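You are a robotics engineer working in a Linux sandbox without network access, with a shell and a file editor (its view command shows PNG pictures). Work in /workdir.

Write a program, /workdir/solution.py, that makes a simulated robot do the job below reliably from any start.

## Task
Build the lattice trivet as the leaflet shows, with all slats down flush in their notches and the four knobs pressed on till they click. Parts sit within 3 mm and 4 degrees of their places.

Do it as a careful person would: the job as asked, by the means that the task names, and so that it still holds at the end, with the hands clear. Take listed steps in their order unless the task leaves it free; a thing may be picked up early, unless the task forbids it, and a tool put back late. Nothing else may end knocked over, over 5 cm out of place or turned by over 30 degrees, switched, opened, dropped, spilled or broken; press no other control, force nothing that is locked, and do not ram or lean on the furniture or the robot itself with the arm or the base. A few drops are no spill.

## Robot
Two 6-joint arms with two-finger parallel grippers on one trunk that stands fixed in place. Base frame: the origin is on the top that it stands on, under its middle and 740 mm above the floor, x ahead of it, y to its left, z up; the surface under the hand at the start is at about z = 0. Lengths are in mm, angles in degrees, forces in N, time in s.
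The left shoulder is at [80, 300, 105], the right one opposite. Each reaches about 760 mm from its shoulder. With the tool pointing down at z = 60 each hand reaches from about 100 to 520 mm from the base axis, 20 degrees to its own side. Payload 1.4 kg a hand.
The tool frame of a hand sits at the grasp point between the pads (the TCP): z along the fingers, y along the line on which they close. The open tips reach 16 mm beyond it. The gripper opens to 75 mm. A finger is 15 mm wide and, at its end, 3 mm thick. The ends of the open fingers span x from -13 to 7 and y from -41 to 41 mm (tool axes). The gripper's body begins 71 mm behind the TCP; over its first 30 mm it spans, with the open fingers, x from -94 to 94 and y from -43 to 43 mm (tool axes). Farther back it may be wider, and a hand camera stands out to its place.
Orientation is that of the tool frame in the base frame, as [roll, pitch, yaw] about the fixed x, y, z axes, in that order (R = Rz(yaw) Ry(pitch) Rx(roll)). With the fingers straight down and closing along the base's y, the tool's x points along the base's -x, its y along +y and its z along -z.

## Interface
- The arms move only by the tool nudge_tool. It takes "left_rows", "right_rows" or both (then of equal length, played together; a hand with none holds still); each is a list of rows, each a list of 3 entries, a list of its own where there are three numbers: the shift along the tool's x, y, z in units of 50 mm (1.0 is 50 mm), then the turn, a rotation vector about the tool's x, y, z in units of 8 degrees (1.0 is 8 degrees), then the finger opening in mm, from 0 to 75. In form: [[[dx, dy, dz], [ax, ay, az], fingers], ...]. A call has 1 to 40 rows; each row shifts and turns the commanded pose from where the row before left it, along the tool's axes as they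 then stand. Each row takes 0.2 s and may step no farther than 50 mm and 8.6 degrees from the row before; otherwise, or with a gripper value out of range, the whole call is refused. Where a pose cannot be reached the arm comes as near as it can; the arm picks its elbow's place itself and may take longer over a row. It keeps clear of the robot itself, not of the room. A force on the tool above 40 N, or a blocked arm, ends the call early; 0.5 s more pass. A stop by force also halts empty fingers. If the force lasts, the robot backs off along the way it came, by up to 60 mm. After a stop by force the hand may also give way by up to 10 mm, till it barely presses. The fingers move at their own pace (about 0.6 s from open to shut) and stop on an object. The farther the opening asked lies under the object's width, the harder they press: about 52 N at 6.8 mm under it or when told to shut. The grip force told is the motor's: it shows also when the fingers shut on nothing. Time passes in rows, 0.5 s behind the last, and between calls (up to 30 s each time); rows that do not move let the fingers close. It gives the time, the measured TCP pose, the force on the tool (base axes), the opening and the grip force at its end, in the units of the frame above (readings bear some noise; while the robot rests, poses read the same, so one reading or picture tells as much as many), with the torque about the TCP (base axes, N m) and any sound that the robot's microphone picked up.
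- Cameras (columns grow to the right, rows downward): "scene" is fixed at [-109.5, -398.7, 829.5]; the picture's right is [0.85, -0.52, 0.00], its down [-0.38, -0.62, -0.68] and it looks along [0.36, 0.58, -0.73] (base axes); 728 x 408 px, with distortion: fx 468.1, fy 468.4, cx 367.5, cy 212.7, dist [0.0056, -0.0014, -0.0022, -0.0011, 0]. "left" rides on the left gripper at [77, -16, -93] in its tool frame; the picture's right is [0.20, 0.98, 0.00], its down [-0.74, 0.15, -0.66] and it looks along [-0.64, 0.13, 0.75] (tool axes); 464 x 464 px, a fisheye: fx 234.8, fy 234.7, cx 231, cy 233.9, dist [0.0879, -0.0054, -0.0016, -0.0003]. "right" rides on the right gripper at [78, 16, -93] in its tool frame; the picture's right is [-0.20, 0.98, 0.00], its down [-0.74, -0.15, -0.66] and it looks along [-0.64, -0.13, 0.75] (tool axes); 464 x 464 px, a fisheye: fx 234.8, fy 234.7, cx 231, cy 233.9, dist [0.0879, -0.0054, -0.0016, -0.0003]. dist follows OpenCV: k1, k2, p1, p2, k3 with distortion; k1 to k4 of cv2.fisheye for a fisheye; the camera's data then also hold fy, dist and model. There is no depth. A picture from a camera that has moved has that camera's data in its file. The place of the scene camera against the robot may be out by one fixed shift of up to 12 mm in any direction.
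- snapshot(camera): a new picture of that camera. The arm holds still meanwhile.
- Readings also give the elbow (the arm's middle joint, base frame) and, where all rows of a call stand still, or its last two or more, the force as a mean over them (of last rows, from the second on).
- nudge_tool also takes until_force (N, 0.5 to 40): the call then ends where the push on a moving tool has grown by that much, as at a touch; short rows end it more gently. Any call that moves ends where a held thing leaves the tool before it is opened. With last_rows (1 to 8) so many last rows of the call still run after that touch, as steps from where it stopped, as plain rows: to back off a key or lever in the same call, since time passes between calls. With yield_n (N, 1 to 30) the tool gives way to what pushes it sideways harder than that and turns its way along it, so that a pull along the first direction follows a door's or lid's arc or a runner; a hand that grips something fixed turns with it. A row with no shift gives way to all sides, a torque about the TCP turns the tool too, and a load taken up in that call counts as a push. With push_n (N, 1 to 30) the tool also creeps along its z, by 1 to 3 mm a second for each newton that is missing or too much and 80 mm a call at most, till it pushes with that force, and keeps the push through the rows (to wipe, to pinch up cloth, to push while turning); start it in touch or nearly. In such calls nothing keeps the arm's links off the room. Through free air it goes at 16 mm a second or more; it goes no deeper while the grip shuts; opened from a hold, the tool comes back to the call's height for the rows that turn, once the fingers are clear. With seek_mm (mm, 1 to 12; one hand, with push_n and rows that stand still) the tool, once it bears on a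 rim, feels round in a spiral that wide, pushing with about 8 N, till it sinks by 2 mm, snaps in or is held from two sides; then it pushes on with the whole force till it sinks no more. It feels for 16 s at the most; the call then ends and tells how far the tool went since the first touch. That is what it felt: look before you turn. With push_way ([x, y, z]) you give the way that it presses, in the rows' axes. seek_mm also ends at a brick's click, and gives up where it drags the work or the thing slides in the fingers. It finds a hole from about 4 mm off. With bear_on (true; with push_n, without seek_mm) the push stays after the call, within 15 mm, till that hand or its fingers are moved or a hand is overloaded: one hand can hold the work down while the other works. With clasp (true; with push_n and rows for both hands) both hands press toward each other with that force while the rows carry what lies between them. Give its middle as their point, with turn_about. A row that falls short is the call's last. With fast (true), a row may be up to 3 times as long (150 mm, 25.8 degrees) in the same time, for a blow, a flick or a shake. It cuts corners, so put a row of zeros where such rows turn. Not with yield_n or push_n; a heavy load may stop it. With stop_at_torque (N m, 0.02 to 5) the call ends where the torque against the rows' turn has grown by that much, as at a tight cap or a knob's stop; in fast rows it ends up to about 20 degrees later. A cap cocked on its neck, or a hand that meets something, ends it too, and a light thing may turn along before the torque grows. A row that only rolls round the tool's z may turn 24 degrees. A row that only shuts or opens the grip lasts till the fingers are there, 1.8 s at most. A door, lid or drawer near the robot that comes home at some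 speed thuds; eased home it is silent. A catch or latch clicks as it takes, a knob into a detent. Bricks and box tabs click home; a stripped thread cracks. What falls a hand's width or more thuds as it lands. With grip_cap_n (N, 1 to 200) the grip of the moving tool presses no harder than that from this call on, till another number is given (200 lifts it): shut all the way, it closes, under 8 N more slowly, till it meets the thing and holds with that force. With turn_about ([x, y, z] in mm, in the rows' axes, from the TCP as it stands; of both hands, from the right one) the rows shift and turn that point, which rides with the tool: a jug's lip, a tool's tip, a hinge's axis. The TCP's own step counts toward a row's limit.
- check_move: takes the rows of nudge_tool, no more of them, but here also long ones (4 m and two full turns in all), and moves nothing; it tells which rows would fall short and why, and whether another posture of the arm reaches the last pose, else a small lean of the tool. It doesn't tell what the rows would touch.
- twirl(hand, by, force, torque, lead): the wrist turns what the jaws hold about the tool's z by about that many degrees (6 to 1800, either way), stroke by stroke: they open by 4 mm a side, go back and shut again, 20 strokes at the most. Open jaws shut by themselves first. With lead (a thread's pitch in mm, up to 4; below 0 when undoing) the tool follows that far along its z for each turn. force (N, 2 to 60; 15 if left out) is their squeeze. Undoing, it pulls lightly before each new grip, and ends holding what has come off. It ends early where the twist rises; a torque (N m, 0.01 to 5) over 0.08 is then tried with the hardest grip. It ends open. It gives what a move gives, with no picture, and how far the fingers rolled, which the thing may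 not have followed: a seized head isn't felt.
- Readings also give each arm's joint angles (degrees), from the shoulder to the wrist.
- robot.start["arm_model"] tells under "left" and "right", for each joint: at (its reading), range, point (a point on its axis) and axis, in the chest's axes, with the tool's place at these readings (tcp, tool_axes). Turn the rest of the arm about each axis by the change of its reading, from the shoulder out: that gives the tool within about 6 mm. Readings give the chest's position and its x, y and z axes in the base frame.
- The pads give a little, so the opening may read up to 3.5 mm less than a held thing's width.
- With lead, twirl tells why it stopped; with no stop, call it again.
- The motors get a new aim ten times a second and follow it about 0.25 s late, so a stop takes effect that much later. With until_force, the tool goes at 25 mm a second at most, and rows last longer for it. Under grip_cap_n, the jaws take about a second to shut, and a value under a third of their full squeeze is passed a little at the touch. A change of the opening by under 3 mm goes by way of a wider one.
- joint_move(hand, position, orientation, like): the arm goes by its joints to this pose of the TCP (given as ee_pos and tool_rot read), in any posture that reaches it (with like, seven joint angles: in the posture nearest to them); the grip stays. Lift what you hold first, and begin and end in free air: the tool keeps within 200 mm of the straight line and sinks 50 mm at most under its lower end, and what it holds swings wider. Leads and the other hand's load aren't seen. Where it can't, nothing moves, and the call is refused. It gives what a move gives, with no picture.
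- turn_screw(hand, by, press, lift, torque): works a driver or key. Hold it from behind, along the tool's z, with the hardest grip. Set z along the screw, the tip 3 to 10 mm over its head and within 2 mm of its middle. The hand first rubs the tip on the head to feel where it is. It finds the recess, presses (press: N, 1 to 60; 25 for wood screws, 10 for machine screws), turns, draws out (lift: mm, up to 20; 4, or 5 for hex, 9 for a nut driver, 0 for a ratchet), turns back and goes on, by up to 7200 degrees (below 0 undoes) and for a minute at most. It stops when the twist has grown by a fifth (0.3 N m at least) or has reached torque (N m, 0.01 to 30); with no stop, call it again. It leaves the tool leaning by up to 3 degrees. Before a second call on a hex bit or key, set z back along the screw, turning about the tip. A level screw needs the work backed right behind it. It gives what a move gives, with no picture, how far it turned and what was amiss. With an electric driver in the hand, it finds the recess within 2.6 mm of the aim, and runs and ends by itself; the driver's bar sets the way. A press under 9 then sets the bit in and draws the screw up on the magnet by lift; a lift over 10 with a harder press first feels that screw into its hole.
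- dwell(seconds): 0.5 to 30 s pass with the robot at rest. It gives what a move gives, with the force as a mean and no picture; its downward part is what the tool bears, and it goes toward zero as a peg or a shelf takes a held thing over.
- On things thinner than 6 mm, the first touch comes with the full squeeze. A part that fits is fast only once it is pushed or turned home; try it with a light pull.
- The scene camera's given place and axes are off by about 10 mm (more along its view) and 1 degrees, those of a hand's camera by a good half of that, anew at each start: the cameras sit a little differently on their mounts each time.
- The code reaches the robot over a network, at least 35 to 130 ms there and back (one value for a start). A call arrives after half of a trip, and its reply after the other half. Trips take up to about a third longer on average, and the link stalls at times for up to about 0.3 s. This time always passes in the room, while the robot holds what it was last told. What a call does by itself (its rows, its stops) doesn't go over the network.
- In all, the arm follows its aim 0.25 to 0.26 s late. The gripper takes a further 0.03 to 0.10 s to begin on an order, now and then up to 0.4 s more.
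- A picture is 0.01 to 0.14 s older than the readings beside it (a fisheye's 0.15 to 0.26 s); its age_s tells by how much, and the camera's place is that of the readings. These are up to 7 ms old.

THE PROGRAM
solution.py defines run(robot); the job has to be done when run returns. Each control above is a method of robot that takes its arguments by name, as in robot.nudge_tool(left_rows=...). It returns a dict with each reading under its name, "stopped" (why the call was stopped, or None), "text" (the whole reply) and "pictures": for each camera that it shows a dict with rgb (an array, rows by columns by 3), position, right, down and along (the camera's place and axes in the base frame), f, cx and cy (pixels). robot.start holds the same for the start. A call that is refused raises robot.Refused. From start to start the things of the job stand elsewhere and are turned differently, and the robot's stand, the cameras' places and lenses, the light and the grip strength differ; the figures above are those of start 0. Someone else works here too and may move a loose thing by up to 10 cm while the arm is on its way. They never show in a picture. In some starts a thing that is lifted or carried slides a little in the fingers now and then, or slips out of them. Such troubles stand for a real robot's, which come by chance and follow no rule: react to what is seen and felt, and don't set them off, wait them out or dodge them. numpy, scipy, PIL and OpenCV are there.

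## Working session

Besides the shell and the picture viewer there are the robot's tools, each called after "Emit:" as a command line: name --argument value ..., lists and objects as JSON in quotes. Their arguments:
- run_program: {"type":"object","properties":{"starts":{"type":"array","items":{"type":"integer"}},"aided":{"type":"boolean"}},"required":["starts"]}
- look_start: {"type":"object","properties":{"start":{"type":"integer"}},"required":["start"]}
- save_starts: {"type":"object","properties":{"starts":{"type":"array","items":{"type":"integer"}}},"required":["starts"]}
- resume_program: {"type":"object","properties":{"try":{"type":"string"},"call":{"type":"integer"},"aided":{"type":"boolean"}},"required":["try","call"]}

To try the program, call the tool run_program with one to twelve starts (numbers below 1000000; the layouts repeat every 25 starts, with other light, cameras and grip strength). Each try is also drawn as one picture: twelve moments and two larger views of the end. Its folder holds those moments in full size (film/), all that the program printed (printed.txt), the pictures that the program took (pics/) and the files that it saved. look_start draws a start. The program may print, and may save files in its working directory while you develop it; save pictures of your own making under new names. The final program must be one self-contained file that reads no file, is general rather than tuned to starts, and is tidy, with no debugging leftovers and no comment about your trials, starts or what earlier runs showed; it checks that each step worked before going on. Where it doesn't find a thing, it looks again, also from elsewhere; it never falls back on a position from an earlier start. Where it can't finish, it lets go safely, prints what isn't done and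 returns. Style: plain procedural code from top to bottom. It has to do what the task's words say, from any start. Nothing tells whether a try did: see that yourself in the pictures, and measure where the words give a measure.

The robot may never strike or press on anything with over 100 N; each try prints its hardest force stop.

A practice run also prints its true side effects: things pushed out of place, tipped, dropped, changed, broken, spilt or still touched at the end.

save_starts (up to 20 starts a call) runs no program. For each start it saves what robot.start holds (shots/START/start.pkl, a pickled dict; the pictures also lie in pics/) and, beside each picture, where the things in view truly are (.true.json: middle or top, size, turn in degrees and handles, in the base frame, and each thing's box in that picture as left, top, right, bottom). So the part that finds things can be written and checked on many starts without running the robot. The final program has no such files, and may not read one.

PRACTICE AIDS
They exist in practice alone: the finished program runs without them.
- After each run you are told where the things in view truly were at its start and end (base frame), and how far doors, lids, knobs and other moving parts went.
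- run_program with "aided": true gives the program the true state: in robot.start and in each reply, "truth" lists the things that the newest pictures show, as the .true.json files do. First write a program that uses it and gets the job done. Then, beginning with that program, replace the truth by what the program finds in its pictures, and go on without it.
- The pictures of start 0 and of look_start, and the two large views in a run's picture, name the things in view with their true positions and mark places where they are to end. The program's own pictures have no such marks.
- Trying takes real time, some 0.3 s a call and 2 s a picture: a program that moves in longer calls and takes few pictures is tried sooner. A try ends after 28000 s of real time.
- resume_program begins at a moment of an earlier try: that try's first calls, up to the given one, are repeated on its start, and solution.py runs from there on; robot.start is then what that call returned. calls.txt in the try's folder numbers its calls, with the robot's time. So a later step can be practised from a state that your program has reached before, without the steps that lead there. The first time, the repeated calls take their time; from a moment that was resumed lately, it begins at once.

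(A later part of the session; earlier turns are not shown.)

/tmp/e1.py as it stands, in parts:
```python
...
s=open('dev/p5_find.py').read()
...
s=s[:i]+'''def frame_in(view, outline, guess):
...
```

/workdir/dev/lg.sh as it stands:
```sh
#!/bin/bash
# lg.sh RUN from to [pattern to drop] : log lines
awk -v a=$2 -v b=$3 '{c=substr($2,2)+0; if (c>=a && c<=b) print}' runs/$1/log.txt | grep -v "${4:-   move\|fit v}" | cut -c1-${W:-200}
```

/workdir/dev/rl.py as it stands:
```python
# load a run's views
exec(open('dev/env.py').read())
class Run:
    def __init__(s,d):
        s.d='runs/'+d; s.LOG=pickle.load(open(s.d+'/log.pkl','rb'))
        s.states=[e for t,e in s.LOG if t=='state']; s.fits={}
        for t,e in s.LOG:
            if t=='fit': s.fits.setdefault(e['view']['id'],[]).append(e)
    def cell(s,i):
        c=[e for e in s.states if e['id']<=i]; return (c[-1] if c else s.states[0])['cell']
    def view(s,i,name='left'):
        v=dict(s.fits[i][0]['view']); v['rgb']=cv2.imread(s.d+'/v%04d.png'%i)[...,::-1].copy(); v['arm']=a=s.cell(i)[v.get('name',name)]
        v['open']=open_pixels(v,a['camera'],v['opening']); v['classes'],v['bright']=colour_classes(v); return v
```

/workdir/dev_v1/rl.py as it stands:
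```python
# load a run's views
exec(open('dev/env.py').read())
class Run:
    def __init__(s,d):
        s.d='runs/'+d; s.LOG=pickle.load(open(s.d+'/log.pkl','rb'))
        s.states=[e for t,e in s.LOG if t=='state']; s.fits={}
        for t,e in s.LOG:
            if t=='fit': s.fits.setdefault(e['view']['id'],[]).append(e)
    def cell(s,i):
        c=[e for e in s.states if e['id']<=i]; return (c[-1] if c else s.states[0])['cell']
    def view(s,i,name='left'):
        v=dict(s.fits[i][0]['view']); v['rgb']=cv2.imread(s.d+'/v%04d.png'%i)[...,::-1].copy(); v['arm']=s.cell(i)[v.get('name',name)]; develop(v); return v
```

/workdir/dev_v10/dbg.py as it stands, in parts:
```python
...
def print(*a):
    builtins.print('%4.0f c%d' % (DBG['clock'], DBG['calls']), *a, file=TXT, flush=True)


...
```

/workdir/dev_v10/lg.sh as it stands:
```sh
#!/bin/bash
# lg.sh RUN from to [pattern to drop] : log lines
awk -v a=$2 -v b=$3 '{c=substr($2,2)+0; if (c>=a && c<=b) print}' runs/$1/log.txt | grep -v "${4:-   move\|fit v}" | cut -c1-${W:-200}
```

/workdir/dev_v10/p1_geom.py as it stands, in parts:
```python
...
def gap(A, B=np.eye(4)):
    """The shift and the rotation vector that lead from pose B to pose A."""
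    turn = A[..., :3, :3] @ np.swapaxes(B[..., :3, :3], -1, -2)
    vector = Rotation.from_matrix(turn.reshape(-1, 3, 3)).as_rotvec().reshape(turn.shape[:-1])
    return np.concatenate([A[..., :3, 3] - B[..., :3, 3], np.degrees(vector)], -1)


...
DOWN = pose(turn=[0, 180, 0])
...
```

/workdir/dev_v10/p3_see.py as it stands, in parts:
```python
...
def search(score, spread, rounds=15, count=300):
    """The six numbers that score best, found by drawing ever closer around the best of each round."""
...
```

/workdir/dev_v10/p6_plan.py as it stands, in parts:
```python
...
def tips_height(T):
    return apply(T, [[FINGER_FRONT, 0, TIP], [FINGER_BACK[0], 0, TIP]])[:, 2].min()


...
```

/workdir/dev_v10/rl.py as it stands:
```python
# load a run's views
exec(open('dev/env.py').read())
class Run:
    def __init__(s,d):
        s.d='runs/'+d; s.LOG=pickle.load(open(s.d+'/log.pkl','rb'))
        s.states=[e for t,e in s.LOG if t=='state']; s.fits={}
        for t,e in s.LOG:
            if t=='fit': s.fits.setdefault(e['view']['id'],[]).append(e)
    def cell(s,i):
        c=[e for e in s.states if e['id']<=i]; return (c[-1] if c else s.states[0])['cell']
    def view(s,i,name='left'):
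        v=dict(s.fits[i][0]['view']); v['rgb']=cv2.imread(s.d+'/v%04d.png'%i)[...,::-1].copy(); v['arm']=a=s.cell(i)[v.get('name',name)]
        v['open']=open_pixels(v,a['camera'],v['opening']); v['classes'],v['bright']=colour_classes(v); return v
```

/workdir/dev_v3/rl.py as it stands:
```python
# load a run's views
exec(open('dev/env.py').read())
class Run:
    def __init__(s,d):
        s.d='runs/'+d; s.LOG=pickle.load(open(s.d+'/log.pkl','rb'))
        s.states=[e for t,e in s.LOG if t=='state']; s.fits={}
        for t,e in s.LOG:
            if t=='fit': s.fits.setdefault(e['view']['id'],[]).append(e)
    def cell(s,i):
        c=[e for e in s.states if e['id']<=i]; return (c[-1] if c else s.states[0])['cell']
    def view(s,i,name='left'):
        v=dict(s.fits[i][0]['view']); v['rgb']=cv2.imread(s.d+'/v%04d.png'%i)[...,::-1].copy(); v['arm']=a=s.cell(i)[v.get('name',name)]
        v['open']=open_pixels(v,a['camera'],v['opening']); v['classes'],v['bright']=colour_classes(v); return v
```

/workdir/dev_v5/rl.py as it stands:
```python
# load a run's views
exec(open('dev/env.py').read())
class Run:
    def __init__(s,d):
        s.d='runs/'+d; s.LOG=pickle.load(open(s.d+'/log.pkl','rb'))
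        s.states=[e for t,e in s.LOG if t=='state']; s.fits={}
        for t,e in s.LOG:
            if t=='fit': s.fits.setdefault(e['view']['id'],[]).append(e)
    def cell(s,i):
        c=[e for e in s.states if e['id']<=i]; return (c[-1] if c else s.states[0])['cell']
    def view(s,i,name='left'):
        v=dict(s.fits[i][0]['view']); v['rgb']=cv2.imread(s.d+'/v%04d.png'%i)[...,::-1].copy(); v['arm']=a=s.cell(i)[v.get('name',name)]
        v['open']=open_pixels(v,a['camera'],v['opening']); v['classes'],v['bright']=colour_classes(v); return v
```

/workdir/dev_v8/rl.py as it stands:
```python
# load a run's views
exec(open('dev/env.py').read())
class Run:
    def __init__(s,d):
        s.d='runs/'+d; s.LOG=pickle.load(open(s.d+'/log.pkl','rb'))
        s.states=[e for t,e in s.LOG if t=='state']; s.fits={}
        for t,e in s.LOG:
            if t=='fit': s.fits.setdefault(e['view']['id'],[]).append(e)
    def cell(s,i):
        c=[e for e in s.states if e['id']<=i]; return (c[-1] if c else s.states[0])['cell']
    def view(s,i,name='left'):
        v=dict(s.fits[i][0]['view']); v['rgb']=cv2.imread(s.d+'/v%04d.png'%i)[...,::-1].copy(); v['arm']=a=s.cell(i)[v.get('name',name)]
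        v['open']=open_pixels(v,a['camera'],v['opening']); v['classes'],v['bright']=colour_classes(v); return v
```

```bash
cd /workdir; grep -v "fit v\|LOAD" runs/031_start324/log.txt | sed 's/ load.*//' | tr -s ' ' | cut -c1-120; cat dev/p6_plan.py
```

```text
 0 c492 MISS [ 1.49 1.33 12.95 0.06 0.22 -0.19] frame (365,176,44)
 985 c493 KEYS {"left joints allow a turn about the tool's z of": '[20.0, -80.0]'}
 985 c493 move 7 z54 miss [-0.3 -0.19 -1.46 -0.21 0.24 -0.04] F [-2.5, 1.1, -0.7] w 20.4
 985 c494 MISS [-0.84 -0.64 10.46 -0.42 -0.21 0.11] frame (365,175,44)
 989 c495 move 7 z55 miss [-0.4 0.14 -0.04 -0.02 0.15 0.06] F [4.3, -2.1, 1.0] w 20.4
 989 c496 MISS [ 1.3 0.18 13.42 -0.05 -0.03 -0.14] frame (365,176,45)
 992 c497 move 7 z55 miss [ 0.77 -0.54 0.37 -0.08 -0.34 -0.01] F [0.2, -0.4, 0.6] w 20.4
 992 c498 MISS [-0.86 0.13 12.97 0.25 0.09 0.09] frame (366,175,44)
 995 c499 move 7 z42 miss [0.7 0.15 1.86 0.09 0.01 0.03] F [4.1, -2.1, 3.5] w 20.4
 995 c500 MISS [-0.77 0.56 2.04 0.05 0.07 0.13] frame (365,175,44)
 998 c501 move 4 z32 miss [ 1.05 1.07 10.6 1.22 -0.85 -0.26] F [3.8, -2.6, 5.9] w 20.4
 998 c501 HEIGHT [-1.88 0.49 0.71]
1000 c502 move 4 z22 miss [ 1.09 1.16 19.68 1.28 -1.42 -0.35] F [0.6, -2.2, 7.8] w 20.4
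1000 c502 HEIGHT [-2.07 0.62 -0.19]
1003 c503 move 4 z10 miss [ 1.09 1.23 30.9 1.94 -2.38 -0.61] F [0.7, -3.1, 13.0] w 20.4
1003 c503 HEIGHT [-2.44 0.75 -0.88]
1005 c504 move 5 z-3 miss [ 1.24 1.23 43.29 2.09 -2.78 -0.67] F [-0.9, -4.4, 16.3] w 20.4
1005 c504 HEIGHT [-2.58 0.96 -1.46]
1008 c505 move 6 z-18 miss [ 1.37 0.99 57.15 3.19 -3.74 -1.02] F [-6.1, -3.7, 20.3] w 20.4
1008 c505 HEIGHT [-2.85 1.28 -2.48]
1008 c505 PRESSED False
1008 c505 HEIGHT [-2.48 1.32 -2.66]
1013 c506 move 19 z39 miss [ 0.69 0.73 5.32 0.44 -0.92 0.1 ] F [-5.1, 2.1, -0.3] w 20.4
1016 c507 move 7 z58 miss [ 1.01 0.2 3.55 0.12 -0.66 0.13] F [-4.7, 1.9, -1.8] w 20.4
1016 c508 MISS [ 0.46 0.76 19.98 0.65 0.43 0.08] frame (366,176,44)
1016 c509 MISS [ 0.51 0.83 19.94 0.67 0.38 0.08] frame (366,176,44)
1020 c510 move 7 z55 miss [ 0.64 -0.15 -0.59 0. -0.31 -0.05] F [-0.6, 0.1, 0.1] w 20.4
1020 c511 MISS [-1.04 0.43 12.08 0.23 0.17 0.03] frame (366,175,44)
1023 c512 move 7 z55 miss [-2.13 1.02 -4.17 0.56 0.56 0.07] F [-3.0, 1.2, -1.4] w 20.4
1023 c513 MISS [-0.08 -2.87 8.72 -0.94 0.23 0.14] frame (366,175,44)
1027 c514 move 7 z56 miss [ 1.03 -0.72 1.09 -0.01 -0.16 -0.12] F [2.4, -0.6, 1.0] w 20.4
1027 c515 MISS [ 0.3 1.31 14. 0.16 0.09 -0.23] frame (366,175,44)
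1030 c516 move 7 z56 miss [ 0.25 0.04 -1.56 0.05 -0.1 -0.02] F [1.3, -0.1, -0.6] w 20.4
1030 c517 MISS [-0.47 0.37 11.38 0.14 0.1 0.03] frame (366,175,44)
1034 c518 move 7 z43 miss [ 0.96 0.26 1.56 0.07 -0.08 0.04] F [3.7, -2.3, 1.7] w 20.4
1034 c519 MISS [-0.55 0.76 2.09 0.12 0.1 0.07] frame (366,175,44)
1037 c520 move 4 z32 miss [ 1.34 0.62 10.61 0.67 -0.45 -0.06] F [5.2, -2.5, 6.6] w 20.4
1037 c520 HEIGHT [-1.4 0.92 0.67]
1039 c521 move 4 z22 miss [ 1.22 0.61 19.73 1.18 -1.24 -0.27] F [2.9, -3.4, 10.2] w 20.4
1039 c521 HEIGHT [-1.57 0.96 -0.15]
1041 c522 move 5 z10 miss [ 0.91 0.59 31.13 1.61 -2.2 -0.63] F [1.8, -3.7, 13.9] w 20.4
1041 c522 HEIGHT [-1.65 0.91 -0.69]
1044 c523 move 5 z-3 miss [ 1.18 0.48 42.96 2.21 -2.59 -0.68] F [0.3, -4.1, 16.2] w 20.4
1044 c523 HEIGHT [-1.88 1.2 -1.79]
1046 c524 move 5 z-18 miss [ 1.11 0.07 57.14 3.45 -3.51 -0.92] F [-4.7, -3.3, 21.6] w 20.4
1046 c524 HEIGHT [-1.92 1.4 -2.47]
1046 c524 PRESSED False
1046 c524 HEIGHT [-2.04 1.47 -2.99]
1052 c525 move 19 z39 miss [ 0.93 -1.02 10.2 -0.05 -1.56 0.1 ] F [-3.1, 1.6, 2.0] w 20.4
1054 c526 move 7 z59 miss [-1.44 -0.16 4.64 0.28 -0.85 0.13] F [-3.5, 2.2, -0.9] w 20.4
1054 c527 MISS [ 1.3 -1.77 21. 0.57 0.81 0.12] frame (367,175,44)
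1054 c528 MISS [ 1.38 -1.79 20.9 0.57 0.75 0.13] frame (367,175,44)
1058 c529 move 7 z55 miss [-2.19 0.02 -2.46 -0. 0.21 0.19] F [3.2, -1.5, 1.2] w 20.4
1058 c530 MISS [-0.32 -2.26 10.34 -0.18 -0.21 0.38] frame (367,175,44)
1062 c531 move 7 z56 miss [-1.45 0.24 -2.46 0.02 0.32 -0.11] F [3.1, -0.9, 1.3] w 20.4
1062 c532 MISS [ 0.08 -2.27 10.65 -0.45 -0.15 -0.09] frame (367,174,44)
1065 c533 move 7 z56 miss [-2.38 -1.11 -3.82 0.21 0.5 0.02] F [0.8, -0.5, -0.6] w 20.4
1065 c534 MISS [ 2.71 -1.24 8.89 -0.39 -0.11 0.02] frame (367,175,44)
1069 c535 move 7 z56 miss [-0.96 0.02 -4.44 0.04 0.32 0. ] F [1.4, 0.0, 0.3] w 20.4
1069 c536 MISS [-0.24 -0.86 8.6 -0.32 -0.05 0.03] frame (367,174,44)
1072 c537 move 7 z56 miss [-0.63 -1.12 -0.64 -0.2 -0.1 -0.14] F [2.6, -0.6, 1.5] w 20.4
1072 c538 MISS [ 1.05 -0.07 12.5 0.18 -0.15 -0.12] frame (367,174,44)
1076 c539 move 7 z43 miss [ 2.54 -0.74 7.55 0.71 -1.17 -0.37] F [5.3, -3.9, 7.2] w 20.4
1076 c540 MISS [ 0.58 3.48 8.63 0.83 1.2 -0.52] frame (367,175,44)
1076 c540 PRESSED False
1076 c540 HEIGHT [-0.92 2.89 7. ]
1078 c541 move 3 z49 miss [ 0.38 -1.22 2.67 0.24 -0.52 -0.28] F [2.3, -1.3, 1.9] w 20.4
1081 c542 move 4 z59 miss [-1.59 -0.84 -0.95 0.36 -0.03 -0.39] F [0.7, -0.1, 0.1] w 20.4
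1081 c543 MISS [ 3.69 -0.64 15.08 -0.2 0.48 -0.62] frame (367,175,44)
1081 c543 Traceback (most recent call last):
 File "solution.py", line 1963, in run
 (main if 'main' in globals() else _run)(Spy(robot))
 ~~~~~~~~~~~~~~~~~~~~~~~~~~~~~~~~~~~~~~~^^^^^^^^^^^^
 File "solution.py", line 1992, in main
 fit_knob(cell, turned)
 ~~~~~~~~^^^^^^^^^^^^^^
 File "solution.py", line 1668, in fit_knob
 raise Trouble('the knob does not go onto its pin')
<run_path>.Trouble: the knob does not go onto its pin

1081 c543 END cpu 10
# ---------------------------------------------------------------- keeping clear

def hand_points(arm, opening):
    """Points on the fingers, the gripper's body and the camera, in the tool's axes."""
    fingers = [np.column_stack([x, side * y, FINGER_Z]) for side in (-1, 1)
               for x in (0 * FINGER_Z + FINGER_FRONT, FINGER_BACK)
               for y in (0 * FINGER_Z + opening / 2, FINGER_THICKNESS + opening / 2)]
    camera = grid(*[[-14, 14]] * 3) @ arm['given camera'][:3, :3].T + CAMERA_PLACE[arm['name']]
    body = grid([-94, -60, -25, 7], [-43, 0, 43], [-71, -101])
    return np.vstack([*fingers, camera, body, [[50, 0, -125], [25, 0, -150]]])


def spheres(arm, q, opening, load=None):
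    """Middles and radii of spheres that cover the hand, its load, the wrist and the forearm."""
    points = hand_points(arm, opening)
    if load:
        half = LENGTH[load['kind']] / 2
        points = np.vstack([points, apply(load['pose'], grid(np.linspace(-half, half, 11), [-6, 6], [0, SLAT_HEIGHT]))])
    moves = links(arm, q)
    motor = arm['point'][4] + np.array([[-35], [-5], [25]]) * arm['axis'][4]
    middles = [apply(moves[..., 5, :, :] @ arm['tool'], points), apply(moves[..., 3, :, :], motor),
               apply(moves[..., 2, :, :], np.linspace(arm['point'][2], arm['point'][3], 6))]
    return np.concatenate(middles, -2), np.r_[[0] * len(points), [35] * 3, [40] * 6]


def other_arm(cell, arm):
    return cell['right' if arm['name'] == 'left' else 'left']


def tall_boxes(cell, arm):
    """What stands around, each as a pose, a box's low and high corner and the distance to keep from it.

    While one arm works, the other one is folded, unless it holds out a slat.
    """
    other = other_arm(cell, arm)
    hand = tool_pose(other, other['goal'] if other['load'] else FOLDED)
    upright = [(np.eye(4), 20, 62), (np.eye(4), 900, 36), (pose(other['point'][0] * [1, 1, 0]), 400, 75)]
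    boxes = [(cell['leaflet'] @ SHEET, *LEAFLET_BOX, 8), (hand, [-94, -61, -260], [94, 61, TIP], 20)]
    boxes += [(foot, [0, 0, 0], [0, 0, height], radius) for foot, height, radius in upright]
    return boxes + [part_box(other['load']['kind'], hand @ other['load']['pose'], 8)] if other['load'] else boxes


def part_box(kind, T, margin):
    half = LENGTH[kind] / 2
    if kind == 'knob':
        return T, [0, 0, half], [0, 0, half], half + margin
    return T, [-half, -SLAT_WIDTH / 2, 0], [half, SLAT_WIDTH / 2, SLAT_HEIGHT], margin


def low_boxes(cell, parts, margin, frame=True):
    """The same for the table and what lies on it."""
    boxes = [(np.eye(4), [-2000, -2000, -100], [2000, 2000, 0], margin)]
    boxes += [(pose(cell[name]['point'][0] * [1, 1, 0]), *BASE_PLATE, margin) for name in ('left', 'right')]
    if frame:
        boxes += [(cell['frame'], [-FRAME_LENGTH / 2, -FRAME_WIDTH / 2, 0],
                   [FRAME_LENGTH / 2, FRAME_WIDTH / 2, trivet_height(cell)], margin)]
    return boxes + [part_box(part['kind'], part['pose'], margin) for part in parts]


def trivet_height(cell):
    return RAIL_HEIGHT + (KNOB_HEIGHT if any(kind == 'knob' for kind, _ in cell['built']) else PIN_HEIGHT)


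def clearance(arm, q, opening, boxes, load=None):
    """For the arm itself and for each box, how much farther off the hand and its load keep than they have to."""
    middles, radii = spheres(arm, q, opening, load)
    middles = np.swapaxes(middles, -1, -2).copy()
    shoulder = pose(arm['point'][0] * [1, 1, 0], q[..., :1] * arm['axis'][0])
    rooms = []
    for T, low, high, margin in [(shoulder, [-30, -20, 0], [50, 20, 150], 4), *boxes]:
        into = inv(T @ pose(np.add(high, low) / 2))
        beyond = abs(into[..., :3, :3] @ middles + into[..., :3, 3:]) - np.subtract(high, low)[:, None] / 2
        away = np.sqrt(np.square(beyond.clip(0)).sum(-2)) + beyond.max(-2).clip(None, 0)
        rooms.append((away - radii).min(-1) - margin)
    return np.stack([np.minimum(rooms[0], own_room(arm, q)), *rooms[1:]], -1)


def in_reach(arm, path):
    """Whether the robot itself agrees to a path."""
    picked = np.unique(np.linspace(0, len(path) - 1, 40).round().astype(int))
    rows = rows_for(arm, tool_pose(arm, motor_angles(arm, path[picked])))
    return 'short' not in arm['robot'].check_move(**{arm['name'] + '_rows': rows})['text']


def detours(arm, ends):
    """Postures by way of which a move may go: first some nearer to the arm's base, then some that are drawn by lot."""
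    vias = []
    for end in tool_pose(arm, ends):
        azimuth = bearing(arm, end[:3, 3])
        roll = wrap(yaw_of(end) + 180 - azimuth)
        heights = [end[2, 3] + 20 * bool(arm['load']), 125]
        vias += list(grid([azimuth, azimuth - 20, azimuth + 20], [215, 285], heights, [roll, roll / 2]))
    yield polar_pose(arm, *np.transpose(vias))
    yield tool_pose(arm, np.random.default_rng(0).normal(np.linspace(*ends, 80), [12, 20, 25, 25, 25, 30]))


def travel(cell, arm, T, then=None):
    """Takes the tool to pose T on the shortest free way. then must be in reach from there."""
    arm['sent to'], tall = [T], tall_boxes(cell, arm)
    boxes = tall + low_boxes(cell, cell['parts'], 8)
    stops, opening = np.array([arm['goal'], solve(arm, T)[0]]), max(arm['width'], arm['opening'])
    wanted = np.r_[20, [12] * len(tall), [0] * (len(boxes) - len(tall))]
    least = np.minimum(wanted, clearance(arm, stops, opening, boxes, arm['load']).min(0) - 2)

    def clear(q):
        return (clearance(arm, q, opening, boxes, arm['load']) >= least).all(-1)

    @cache
    def leg(a, b):
        path = swing(arm, stops[a], stops[b])
        return path if clear(path).all() else None

    for vias in detours(arm, stops):
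        q, spare = solve(arm, vias)
        stops = np.vstack([stops, q[(spare > 2) & clear(q)]])
        lengths = 25 + abs(stops[:, None] - stops).max(-1)
        ways = [(0, *between, 1) for count in range(3) for between in permutations(range(2, len(stops)), count)]
        ways.sort(key=lambda way: lengths[way[:-1], way[1:]].sum())
        free = (way for way in ways if all(leg(*step) is not None for step in sorted(pairwise(way), key=min)))
        for way in islice(free, 8):
            path = np.vstack([leg(a, b) for a, b in pairwise(way)])
            if in_reach(arm, path if then is None else np.vstack([path, straight(arm, [T, then])])):
                return follow(arm, path)
    raise Trouble('there is no free way')


# ---------------------------------------------------------------- choosing grips

GRIP_HEIGHT = {'long': 12.5, 'pale': 18, 'red': 18, 'knob': 9.3}
GAPE = {'long': 28, 'pale': 28, 'red': 28, 'knob': 38}
RELAY_COST = 25
CARRY_HEIGHT = 68
MEETING_ROOM, DRAWS = ([190, -150, 110], [400, 100, 270]), 40000
DRAWN_BACK = pose([0, 0, -55])


def raised(T, height):
    return pose([0, 0, height]) @ T


def tips_height(T):
    return apply(T, [[FINGER_FRONT, 0, TIP], [FINGER_BACK[0], 0, TIP]])[:, 2].min()


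def eased(arm, T):
    """Tool pose T, shifted a little inwards if it lies at the end of the arm's reach, or outwards if close to the arm."""
    outwards = (T[..., :3, 3] - arm['point'][0]) * [1, 1, 0]
    far, (q, spare) = norm(outwards, axis=-1), solve(arm, T)
    shift = 2 * np.where(far > 350, -(5 - spare).clip(0, 12), (14 - own_room(arm, q)).clip(0, 12))
    return pose(outwards * (shift / far)[..., None]) @ T


def over(arm, T, grip):
    """The tool pose that carries a part over pose T, high enough to clear the frame even if it sags in the fingers."""
    return eased(arm, raised(T @ grip, CARRY_HEIGHT - T[..., 2, 3].mean()))


def grips_for(kind, final):
    """Tool poses in a part's axes, and what each costs. Only the final ones let the part be put into the frame."""
    leans, tilts, height = np.arange(-15, 26 if kind == 'knob' else 16, 5), [0], GRIP_HEIGHT[kind]
    offsets = {'long': {-19: 0, 19: 6}, 'knob': {0: 0}}.get(kind, {-35: 0, 1: 15})
    if not final and kind == 'knob':
        leans = np.arange(-51, 21, 3)
    elif not final:
        leans, tilts, height = np.arange(-52, 21, 8), np.arange(-24, 25, 8), 12
        offsets = {x: abs(x) / 10 for x in ([-100, -57, -19, 19, 57, 100] if kind == 'long' else [-80, -40, 0, 40, 80])}
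    x, lean, tilt = grid(list(offsets), leans, tilts).T
    nil, steep = 0 * x, np.clip(-lean / 45, 0, 1)
    upright, flat = ([1.5, 0, 12], [2.5, 0, 11]) if kind == 'knob' else ([-2.5, 0, 9], [1, 0, 11.5])
    pad = upright + steep[:, None] * np.subtract(flat, upright)
    grips = (pose(np.column_stack([x, nil, nil + height]), np.column_stack([tilt, nil, nil])) @ DOWN
             @ pose(turn=np.column_stack([nil, lean, nil])) @ inv(pose(pad)))
    return grips, np.array([offsets[offset] for offset in x]) + abs(lean) / 2 + tilt ** 2 / 12


def between_pads(kind, T):
    """The pose that the pads leave to a part which lay at T in the tool's axes before they closed."""
    pad = apply(inv(T), [[0, 0, 9]])[0, 0]
    middle = pose(KNOB_MIDDLE if kind == 'knob' else [pad, 0, SLAT_HEIGHT / 2])
    T = T @ middle
    turn = np.degrees(np.cross(T[:3, 1], [0, 1, 0])) * (kind != 'knob')
    return pose(T[:3, 3] * [1, 0, 1], turn) @ pose(turn=gap(T)[3:]) @ inv(middle)


def holds(cell, arm, kind, T, grips, low):
    """The ways to hold a part at pose T: for each grip the cost of the best one, and the part's pose that goes with it.

    A slat is the same after half a turn, and a knob after any.
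    """
    turned = T @ pose(turn=grid([0], [0], np.arange(0, 360, 6 if kind == 'knob' else 180)))
    tools = turned[:, None] @ grips
    (q, nearly, above), spare = solve(arm, np.array([tools, raised(tools, 26), over(arm, turned[:, None], grips)]))
    costs, able = np.full(tools.shape[:2], np.inf), spare.min(0) > 2
    if able.any():
        q, above, spare = q[able], above[able], (spare + [[[0]], [[0]], [[4]]]).min(0)
        room = clearance(arm, np.array([q, nearly[able], above]), GAPE[kind], tall_boxes(cell, arm)).min(0)
        near = clearance(arm, q, GAPE[kind], low)[:, 1:].min(-1)
        cost = (12 - spare[able]).clip(0) + (20 - room[:, 1:].min(-1)).clip(0)
        cost += (25 - room[:, 0]).clip(0) + 4 * (8 - room[:, 0]).clip(0)
        cost += 2 * (2 - near).clip(0) + abs(q[:, 5]) / 40 + abs(above - arm['goal']).max(-1) / 60
        for unlucky in arm['unlucky']:
            cost += 15 * (norm(gap(tools[able], unlucky) * [1, 1, 0, 1, 1, 1], axis=-1) < 25)
        costs[able] = np.where((room.min(-1) < 0) | (near < -3), np.inf, cost)
    return costs.min(0), turned[costs.argmin(0)]


def best_grip(cell, arm, part, grips, costs):
    """The cheapest way to take a part, with costs added for the grips."""
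    low = low_boxes(cell, [other for other in cell['parts'] if other is not part], 1, part['pose'][2, 3] < 4)
    cost, poses = holds(cell, arm, part['kind'], part['pose'], grips, low)
    best = np.argmin(cost + costs)
    return {'arm': arm, 'part': part, 'pose': poses[best], 'grip': grips[best], 'cost': (cost + costs)[best]}


def final_grips(cell, kind, place):
    """The grips with which a part can go to its place, and what they cost there."""
    grips, costs = grips_for(kind, True)
    return grips, costs + holds(cell, cell['left'], kind, cell['frame'] @ place, grips, low_boxes(cell, [], 1, False))[0]


def free_spots(cell, kind, near):
    """Poses for a part on bare table within easy reach, the nearest to a pose first."""
    azimuth, radius, turn = grid(np.arange(-75, 106, 6), np.arange(200, 441, 40),
                                 [0] if kind == 'knob' else [0, -30, 30, -60, 60]).T
    spots = polar_pose(cell['left'], azimuth, radius, 0, turn) @ DOWN
    bare = (cell['map'][..., CHANNEL['table']] > .6) & ~footprint(cell['frame'], FRAME_LENGTH / 2, FRAME_WIDTH / 2)
    room = cv2.distanceTransform(bare.astype(np.uint8), cv2.DIST_L2, 3) * CELL
    spines = apply(spots, grid(np.linspace(-.5, .5, 11) * LENGTH[kind], [0], [0]))
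    free = look_up(room, (spines - MAP[0, 0])[..., 1::-1] / CELL).min(1) > 24
    spots = spots[free & in_work_area(cell, spots[:, :3, 3], 70)]
    return spots[np.argsort(norm(spots[:, :2, 3] - near[:2, 3], axis=1))]


def plan_put_down(cell, arm, load, place):
    """A spot for a held part from which the left hand can take it again for its place; None if there is none."""
    kind, grip = load['kind'], inv(load['pose'])
    grips, costs = final_grips(cell, kind, place)
    least, best, jutting = np.inf, None, max(0, -tips_height(grip))
    for spot in free_spots(cell, kind, arm['pose'] @ load['pose']):
        (cost,), (T,) = holds(cell, arm, kind, raised(spot, jutting), grip[None], low_boxes(cell, cell['parts'], 1))
        if cost < least:
            again = best_grip(cell, cell['left'], {'kind': kind, 'pose': spot}, grips, costs - min(costs.min(), 1e3))
            if cost + min(again['cost'], 100) < least:
                least, best = cost + min(again['cost'], 100), T
        if least < 20:
            break
    return best


def plan_fetch(cell, kind, place):
    """Which part to take, with which arm and grip.

    A part that lies badly has to be laid elsewhere first. A fallen slat is taken at one end, to be handed over.
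    """
    def bias(arm, part, grips):
        if 'seen by' not in part:
            return 40 * max(.8 - part['match'], 0)
        return -20 * (part['seen by'] == arm['name']) - abs(grips[:, 0, 3]) * (part['roll'] != 0) / 2

    def plans_for(arm, grips, costs, final):
        return [dict(best_grip(cell, arm, part, grips, costs + bias(arm, part, grips)), final=final)
                for part in cell['parts'] if part['kind'] == kind and not (final and part['roll'])]

    grips, costs = final_grips(cell, kind, place)
    plans = plans_for(cell['left'], grips, costs - min(costs.min(), 1e3), True)
    grips, costs = grips_for(kind, False)
    plans += plans_for(cell['left'], grips, costs + RELAY_COST, False)
    plans += plans_for(cell['right'], grips, costs + RELAY_COST + 8, False)
    for plan in sorted(plans, key=lambda plan: plan['cost']):
        load = {'kind': kind, 'pose': between_pads(kind, inv(plan['grip']))}
        if plan['cost'] < np.inf and (plan['final'] or plan_put_down(cell, plan['arm'], load, place) is not None):
            return plan
    raise Lost('no %s part is in sight and within reach' % kind)


def plan_hand_over(cell, giver):
    """Tool poses at which the other hand takes the held slat from its true top, and how the slat then sits in that hand.

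    Of many poses of the slat between the arms, the one is chosen that leaves both hands the most room.
    """
    load, arms, random = giver['load'], (giver, other_arm(cell, giver)), np.random.default_rng(0)
    held = load['pose'] @ lying(load['roll'])
    free_end = np.copysign(LENGTH[load['kind']] / 2 - 22, -inv(held)[0, 3])
    grips = (pose([free_end, 0, 7], random.choice([0, 180], (DRAWS, 1)) * [0, 0, 1]) @ DOWN
             @ pose(turn=random.uniform(-30, 15, (DRAWS, 1)) * [0, 1, 0]) @ pose([2.5, 0, -9]))
    slats = pose(random.uniform(*MEETING_ROOM, (DRAWS, 3)), Rotation.random(DRAWS, random).as_rotvec(degrees=True))
    tools = np.array([slats @ inv(held), slats @ grips])
    angles, spares = zip(*[solve(arm, np.array([T, T @ DRAWN_BACK])) for arm, T in zip(arms, tools)])
    able = np.min(spares, (0, 1)) > 3
    rooms, covers = [2 * np.min(spares, (0, 1))[able]], []
    for arm, q in zip(arms, angles):
        boxes = tall_boxes(dict(cell, **{giver['name']: dict(giver, load=None)}), arm) + low_boxes(cell, [], 20)
        rooms.append(clearance(arm, q[:, able], 50, boxes, arm['load']).min((0, -1)))
        covers.append(spheres(arm, q[0, able], 50))
    (a, a_radii), (b, b_radii) = covers
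    room = np.min([*rooms, (norm(a[:, :, None] - b[:, None], axis=-1) - a_radii[:, None] - b_radii).min((1, 2))], 0)
    if not (room > 5).any():
        raise Trouble('there is no room to hand the slat over')
    best = np.flatnonzero(able)[np.argmax(room)]
    return *tools[:, best], inv(grips[best])
```

```bash
cd /workdir; cat > /tmp/t68.py <<'E'
import os,sys; os.chdir('/workdir')
exec(open('dev/rl.py').read())
R=Run(sys.argv[1]); a,b=int(sys.argv[2]),int(sys.argv[3])
st={e['id']:e['cell'] for e in R.states}
first=True
for t,e in R.LOG:
    if t=='truth' and a<=e['id']<=b and e['id'] in st:
        arm=st[e['id']]['left']
        if not arm['load']: continue
        P=(arm['pose']@arm['load']['pose'])[:3,3]
        ks=[k for k in e['things'] if 'knob' in k['name'] and norm(np.array(k['centre'])[:2]-P[:2])<30]
        if ks and first: print(ks[0]); first=False
        if P[2]<33: print(e['id'],'model',P,'tips %.1f'%tips_height(arm['pose']),'load',gap(inv(arm['load']['pose']),DOWN),[(k['centre'],k['size']) for k in ks])
E
python3 /tmp/t68.py 027_start324 420 630; python3 /tmp/t68.py 027_start320 650 840 | tail -n +2; grep "TABLE\|TAKEN knob\|PLAN knob\|PRESSED" runs/027_start324/log.txt | cut -c1-100
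```

```text
{'name': 'corner knob', 'centre': [395.0, 317.0, 81.0], 'size': [22.0, 21.0, 22.0], 'yaw': 134.0, 'tilt': 1, 'foot_top_z': [70.0, 93.0]}
442 model [382.5  320.21  27.7 ] tips 34.1 load [-1.23 -0.13 22.45  0.62  0.09  0.11] [([390.0, 317.0, 39.0], [22.0, 21.0, 22.0])]
465 model [511.87 191.41  26.38] tips 27.6 load [ 3.33  0.18 17.73 -0.59  9.75  0.02] [([517.0, 186.0, 40.0], [22.0, 21.0, 22.0])]
478 model [511.63 190.66  25.97] tips 27.3 load [ 3.29  0.17 17.74 -0.59  9.75  0.02] [([517.0, 186.0, 39.0], [22.0, 21.0, 22.0])]
493 model [511.36 189.56  26.01] tips 27.3 load [ 3.31  0.18 17.74 -0.59  9.75  0.02] [([517.0, 186.0, 40.0], [22.0, 21.0, 22.0])]
537 model [511.75 187.92  26.08] tips 27.8 load [ 4.5   0.03 18.05  0.38  4.88 -0.15] [([517.0, 185.0, 39.0], [22.0, 21.0, 22.0])]
574 model [346.13  28.12  29.3 ] tips 33.3 load [ 1.25  0.02 20.63 -0.25 -5.19  0.02] [([353.0, 27.0, 40.0], [22.0, 21.0, 22.0])]
619 model [219.87 157.55  30.69] tips 36.1 load [ 0.99 -0.04 21.5   0.3  -0.15  0.01] [([227.0, 156.0, 39.0], [22.0, 21.0, 22.0])]
666 model [398.81 311.16  28.68] tips 32.8 load [ 3.35 -0.   20.35  0.28  4.88 -0.03] [([400.0, 307.0, 40.0], [22.0, 21.0, 22.0])]
692 model [531.33 179.62  29.67] tips 30.3 load [ 3.93  0.26 16.84  0.5  24.77  0.16] [([531.0, 178.0, 40.0], [22.0, 21.0, 22.0])]
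707 model [531.51 179.65  29.28] tips 29.9 load [ 3.93  0.27 16.82  0.5  24.77  0.16] [([531.0, 178.0, 40.0], [22.0, 21.0, 22.0])]
718 model [531.71 179.01  29.68] tips 30.3 load [ 3.94  0.18 16.81  0.5  24.77  0.16] [([531.0, 178.0, 40.0], [22.0, 21.0, 22.0])]
753 model [531.73 181.63  28.15] tips 31.8 load [ -1.96   0.01  20.88   0.11 -15.08   0.04] [([531.0, 178.0, 40.0], [22.0, 21.0, 22.0])]
790 model [371.67  17.77  31.66] tips 35.8 load [ 0.5   0.07 20.13  0.06  0.26  0.02] [([370.0, 17.0, 42.0], [22.0, 21.0, 22.0])]
831 model [241.84 147.36  29.72] tips 35.4 load [-0.18  0.03 21.72  0.36  0.11  0.03] [([242.0, 147.0, 39.0], [22.0, 21.0, 22.0])]
 835 c422 PLAN knob left (540,260,-120) x4/l5 cost 7 True cpu 0.3
 841 c425 PLAN knob left (544,260,-102) x4/l0 cost -13 True cpu 0.4
 849 c427   TABLE -2.8 at (544,260,-102)
 865 c434 TAKEN knob 20.3 [-1.56 -0.1   1.15  0.62 -0.09  0.11]
 879 c442   PRESSED True
 886 c445 PLAN knob left (600,322,-120) x4/l10 cost 15 True cpu 0.2
 892 c448 PLAN knob left (602,323,-120) x4/l10 cost -5 True cpu 0.2
 899 c450   TABLE -3.2 at (602,323,-120)
 915 c457 TAKEN knob 20.6 [ 1.95  0.09 -2.85 -0.59  0.25 -0.03]
 935 c468   PRESSED False
 962 c481   PRESSED False
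 993 c496   PRESSED False
1024 c507 PLAN knob left (502,280,90) x4/l5 cost 2 True cpu 0.3
1027 c510 PLAN knob left (499,278,90) x4/l5 cost -18 True cpu 0.4
1034 c512   TABLE -1.9 at (499,278,90)
1050 c519 TAKEN knob 20.5 [-0.42 -0.06 -3.13  0.39  0.12 -0.14]
1080 c537   PRESSED True
1088 c540 PLAN knob left (650,275,0) x3/l-36 cost 47 False cpu 0.3
1093 c543 PLAN knob left (653,275,0) x2/l-39 cost 25 False cpu 0.2
1108 c549 TAKEN knob 20.0 [ 0.43  0.03  0.92 -0.24  0.24  0.02]
1123 c556 PLAN knob left (500,280,0) x4/l-5 cost 4 True cpu 0.2
1127 c559 PLAN knob left (498,275,0) x4/l-5 cost -18 True cpu 0.2
1134 c561   TABLE -2.0 at (498,275,0)
1145 c566 TAKEN knob 20.5 [ 0.7   0.04 -0.72 -0.25  0.19  0.03]
1160 c575   PRESSED True
1166 c578 PLAN knob left (718,315,0) x2/l-48 cost 54 False cpu 0.2
1173 c581 PLAN knob left (716,314,0) x2/l-48 cost 33 False cpu 0.2
1190 c588 TAKEN knob 20.0 [-1.24  0.01  0.51 -0.27 -0.23 -0.13]
1206 c595 PLAN knob left (500,320,-90) x4/l0 cost 3 True cpu 0.2
1211 c598 PLAN knob left (499,326,-90) x4/l0 cost -18 True cpu 0.2
1218 c600   TABLE -2.1 at (499,326,-90)
1234 c607 TAKEN knob 19.8 [ 1.33 -0.05  0.19  0.3   0.15  0.01]
1254 c619   PRESSED True
```

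```bash
cd /workdir; python3 - <<'E'
import cv2,numpy as np,glob
fs=['runs/027_start324/v0493.png','runs/031_start324/v0519.png']+[sorted(f for f in glob.glob('runs/027_start324/v05*.png') if int(f[-8:-4])<537)[-1]]
print(fs)
ims=[cv2.resize(cv2.imread(f)[110:330,130:330],None,fx=3,fy=3,interpolation=cv2.INTER_CUBIC) for f in fs]
cv2.imwrite('dev/a.png',np.hstack(ims))
E
```

```text
['runs/027_start324/v0493.png', 'runs/031_start324/v0519.png', 'runs/027_start324/v0535.png']
```

View /workdir/dev/a.png

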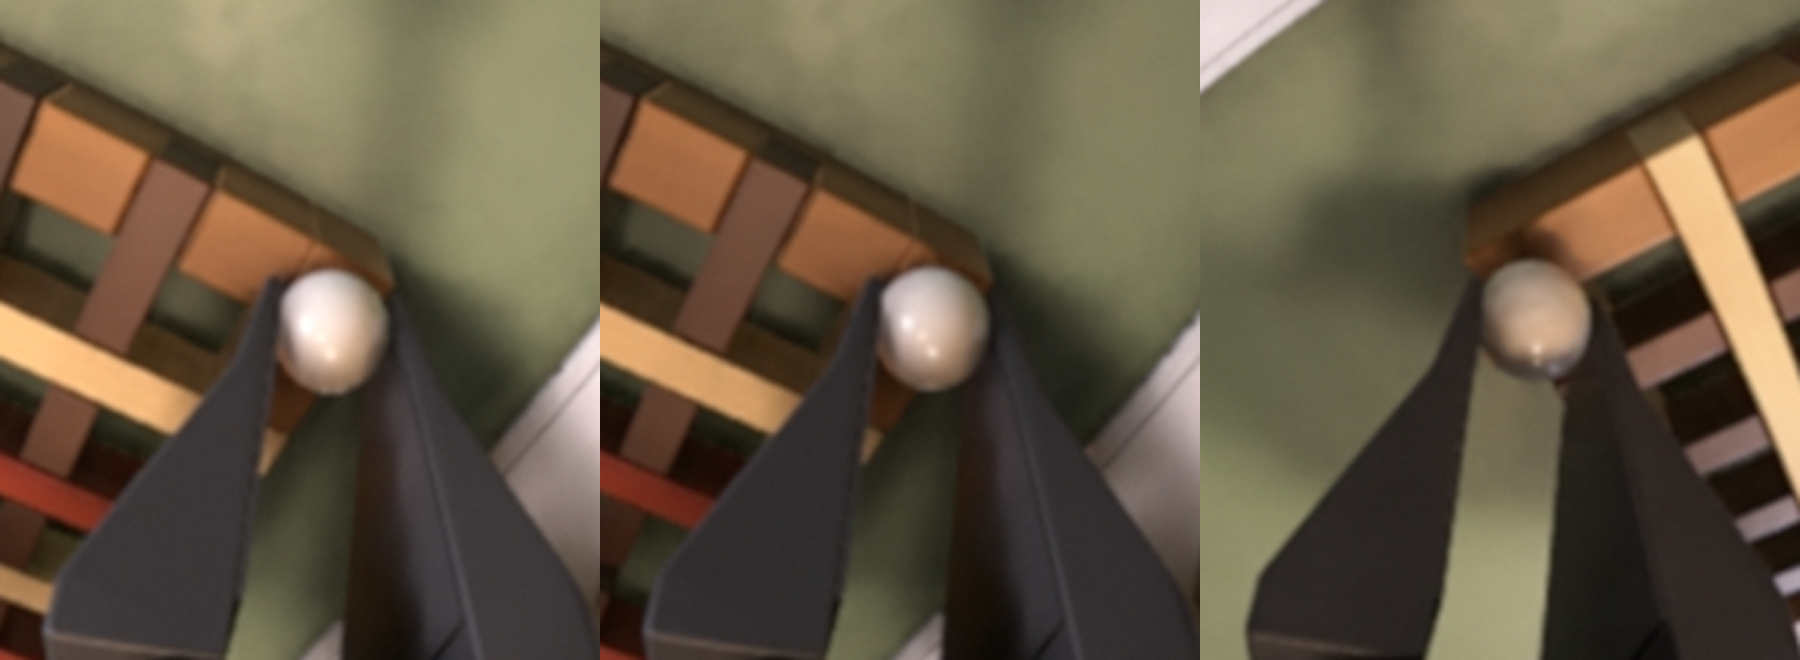

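```bash
cd /workdir; W=130 dev/lg.sh 027_start324 449 457 "fit v\|colour"; W=130 dev/lg.sh 027_start324 511 519 "fit v\|colour"; cat > /tmp/t69.py <<'E'
import os,sys,re; os.chdir('/workdir')
exec(open('dev/rl.py').read())
rows=[]
for d in sorted(glob.glob('runs/02[017]_*')):
    try: R=Run(d[5:])
    except Exception: continue
    st=[(e['id'],e['cell']['left']) for e in R.states]
    L=open(d+'/log.txt').read().split('\n'); last=None
    for l in L:
        if 'MISS' in l: last=np.array(re.search(r'MISS \[([^\]]*)\]',l).group(1).split(),float)
        if 'PRESSED' in l:
            i=int(l.split()[1][1:]); a=[s for j,s in st if j<=i and s['load']][-1]
            g=inv(a['load']['pose'])
            rows.append((tips_height(g),'True' in l,last[2],gap(g,DOWN)[4],int(d.split('start')[1]),i))
r=np.array(rows); b=np.arange(-1,11)
print(b); print('click',np.histogram(r[r[:,1]==1,0],b)[0]); print('down, none',np.histogram(r[(r[:,1]==0)&(r[:,2]<4.5),0],b)[0]); print('high',np.histogram(r[(r[:,1]==0)&(r[:,2]>=4.5),0],b)[0])
print(r[(r[:,1]==0)&(r[:,2]<4.5)])
E
python3 /tmp/t69.py
```

```text
 896 c449    move 6 z41 miss [-0.58  0.66 -6.13 -0.02  0.69  0.17] F [6.7, -1.1, 0.6] w 37.7
 899 c450    move 9 z8 miss [-1.97  0.27  5.05  0.25  0.1   0.09] F [-8.2, -0.1, -0.8] w 37.7
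 899 c450   TABLE -3.2 at (602,323,-120)
 901 c451    move 5 z44 miss [ 0.23  1.33  8.39  0.15 -0.96  0.22] F [-10.2, 0.2, -2.4] w 37.7
 901 c452   SEEN knob (0, '(603,322,-120)', np.float64(-3.2)) [0]
 905 c453    move 7 z18 miss [ 0.46  1.27 -3.24  0.2   0.02  0.08] F [7.7, -1.6, 2.7] w 37.7
 908 c454    move 7 z18 miss [-0.56  0.77 -3.51 -0.16  0.2   0.09] F [9.1, -1.1, 2.0] w 37.3
 910 c455    move 7 z18 miss [-2.34 -0.21 -3.11  0.08  0.64  0.07] F [0.1, 0.6, -0.9] w 37.7
 912 c456    fingers left 20.6
 915 c457    move 9 z86 miss [-1.62  0.05 -1.18  0.03  0.28 -0.08] F [-5.0, 0.5, -3.7] w 20.6
 915 c457 TAKEN knob 20.6 [ 1.95  0.09 -2.85 -0.59  0.25 -0.03]
1031 c511    move 5 z41 miss [ 4.36 -0.19  2.5   0.36 -0.31 -0.  ] F [1.4, -0.3, 0.8] w 37.8
1034 c512    move 9 z8 miss [-4.05 -0.82  6.33 -0.08  0.65  0.21] F [2.0, 1.2, 4.8] w 37.3
1034 c512   TABLE -1.9 at (499,278,90)
1037 c513    move 5 z45 miss [ 1.47 -0.22  0.39 -0.06  0.07  0.17] F [3.9, 1.4, 1.2] w 37.6
1037 c514   SEEN knob (0, '(500,279,90)', np.float64(-1.9)) [0]
1040 c515    move 7 z19 miss [-3.21 -1.54 -1.77 -0.08  0.66  0.11] F [-2.2, -1.1, -0.7] w 37.6
1043 c516    move 7 z19 miss [-0.93 -0.94 -2.64  0.02  0.47  0.02] F [0.1, -0.1, 0.0] w 37.6
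1046 c517    move 7 z19 miss [ 0.06 -0.73 -3.07  0.12  0.38 -0.17] F [-2.4, -0.3, -0.4] w 37.6
1047 c518    fingers left 20.5
1050 c519    move 8 z86 miss [-0.9  -1.01 -3.67  0.12  0.47 -0.18] F [1.3, -0.4, -0.6] w 20.5
1050 c519 TAKEN knob 20.5 [-0.42 -0.06 -3.13  0.39  0.12 -0.14]
[-1  0  1  2  3  4  5  6  7  8  9 10]
click [ 0  1  1  1 15 37 56 22  1  0  0]
down, none [0 3 3 0 3 0 0 0 0 0 0]
high [0 0 1 0 0 0 2 0 0 1 2]
[[  3.39   0.     1.05  -0.19 101.   497.  ]
 [  3.38   0.     0.73  -0.19 101.   512.  ]
 [  3.38   0.     0.67  -0.19 101.   523.  ]
 [  0.68   0.     2.56  24.77 320.   695.  ]
 [  0.66   0.     2.44  24.77 320.   710.  ]
 [  0.65   0.     2.75  24.77 320.   721.  ]
 [  1.3    0.     2.29   9.75 324.   468.  ]
 [  1.31   0.     1.6    9.75 324.   481.  ]
 [  1.31   0.     2.25   9.75 324.   496.  ]]
```

```bash
cd /workdir; python3 - <<'E'
import cv2,numpy as np
d='runs/027_start320/'
ims=[cv2.imread(d+f) for f in ('m0371.png','m0396.png','m0423.png')]
v=cv2.resize(cv2.imread(d+'v0371.png'),(372,372))
cv2.imwrite('dev/a.png',np.hstack(ims+[v]))
E
```

```text
(no output)
```

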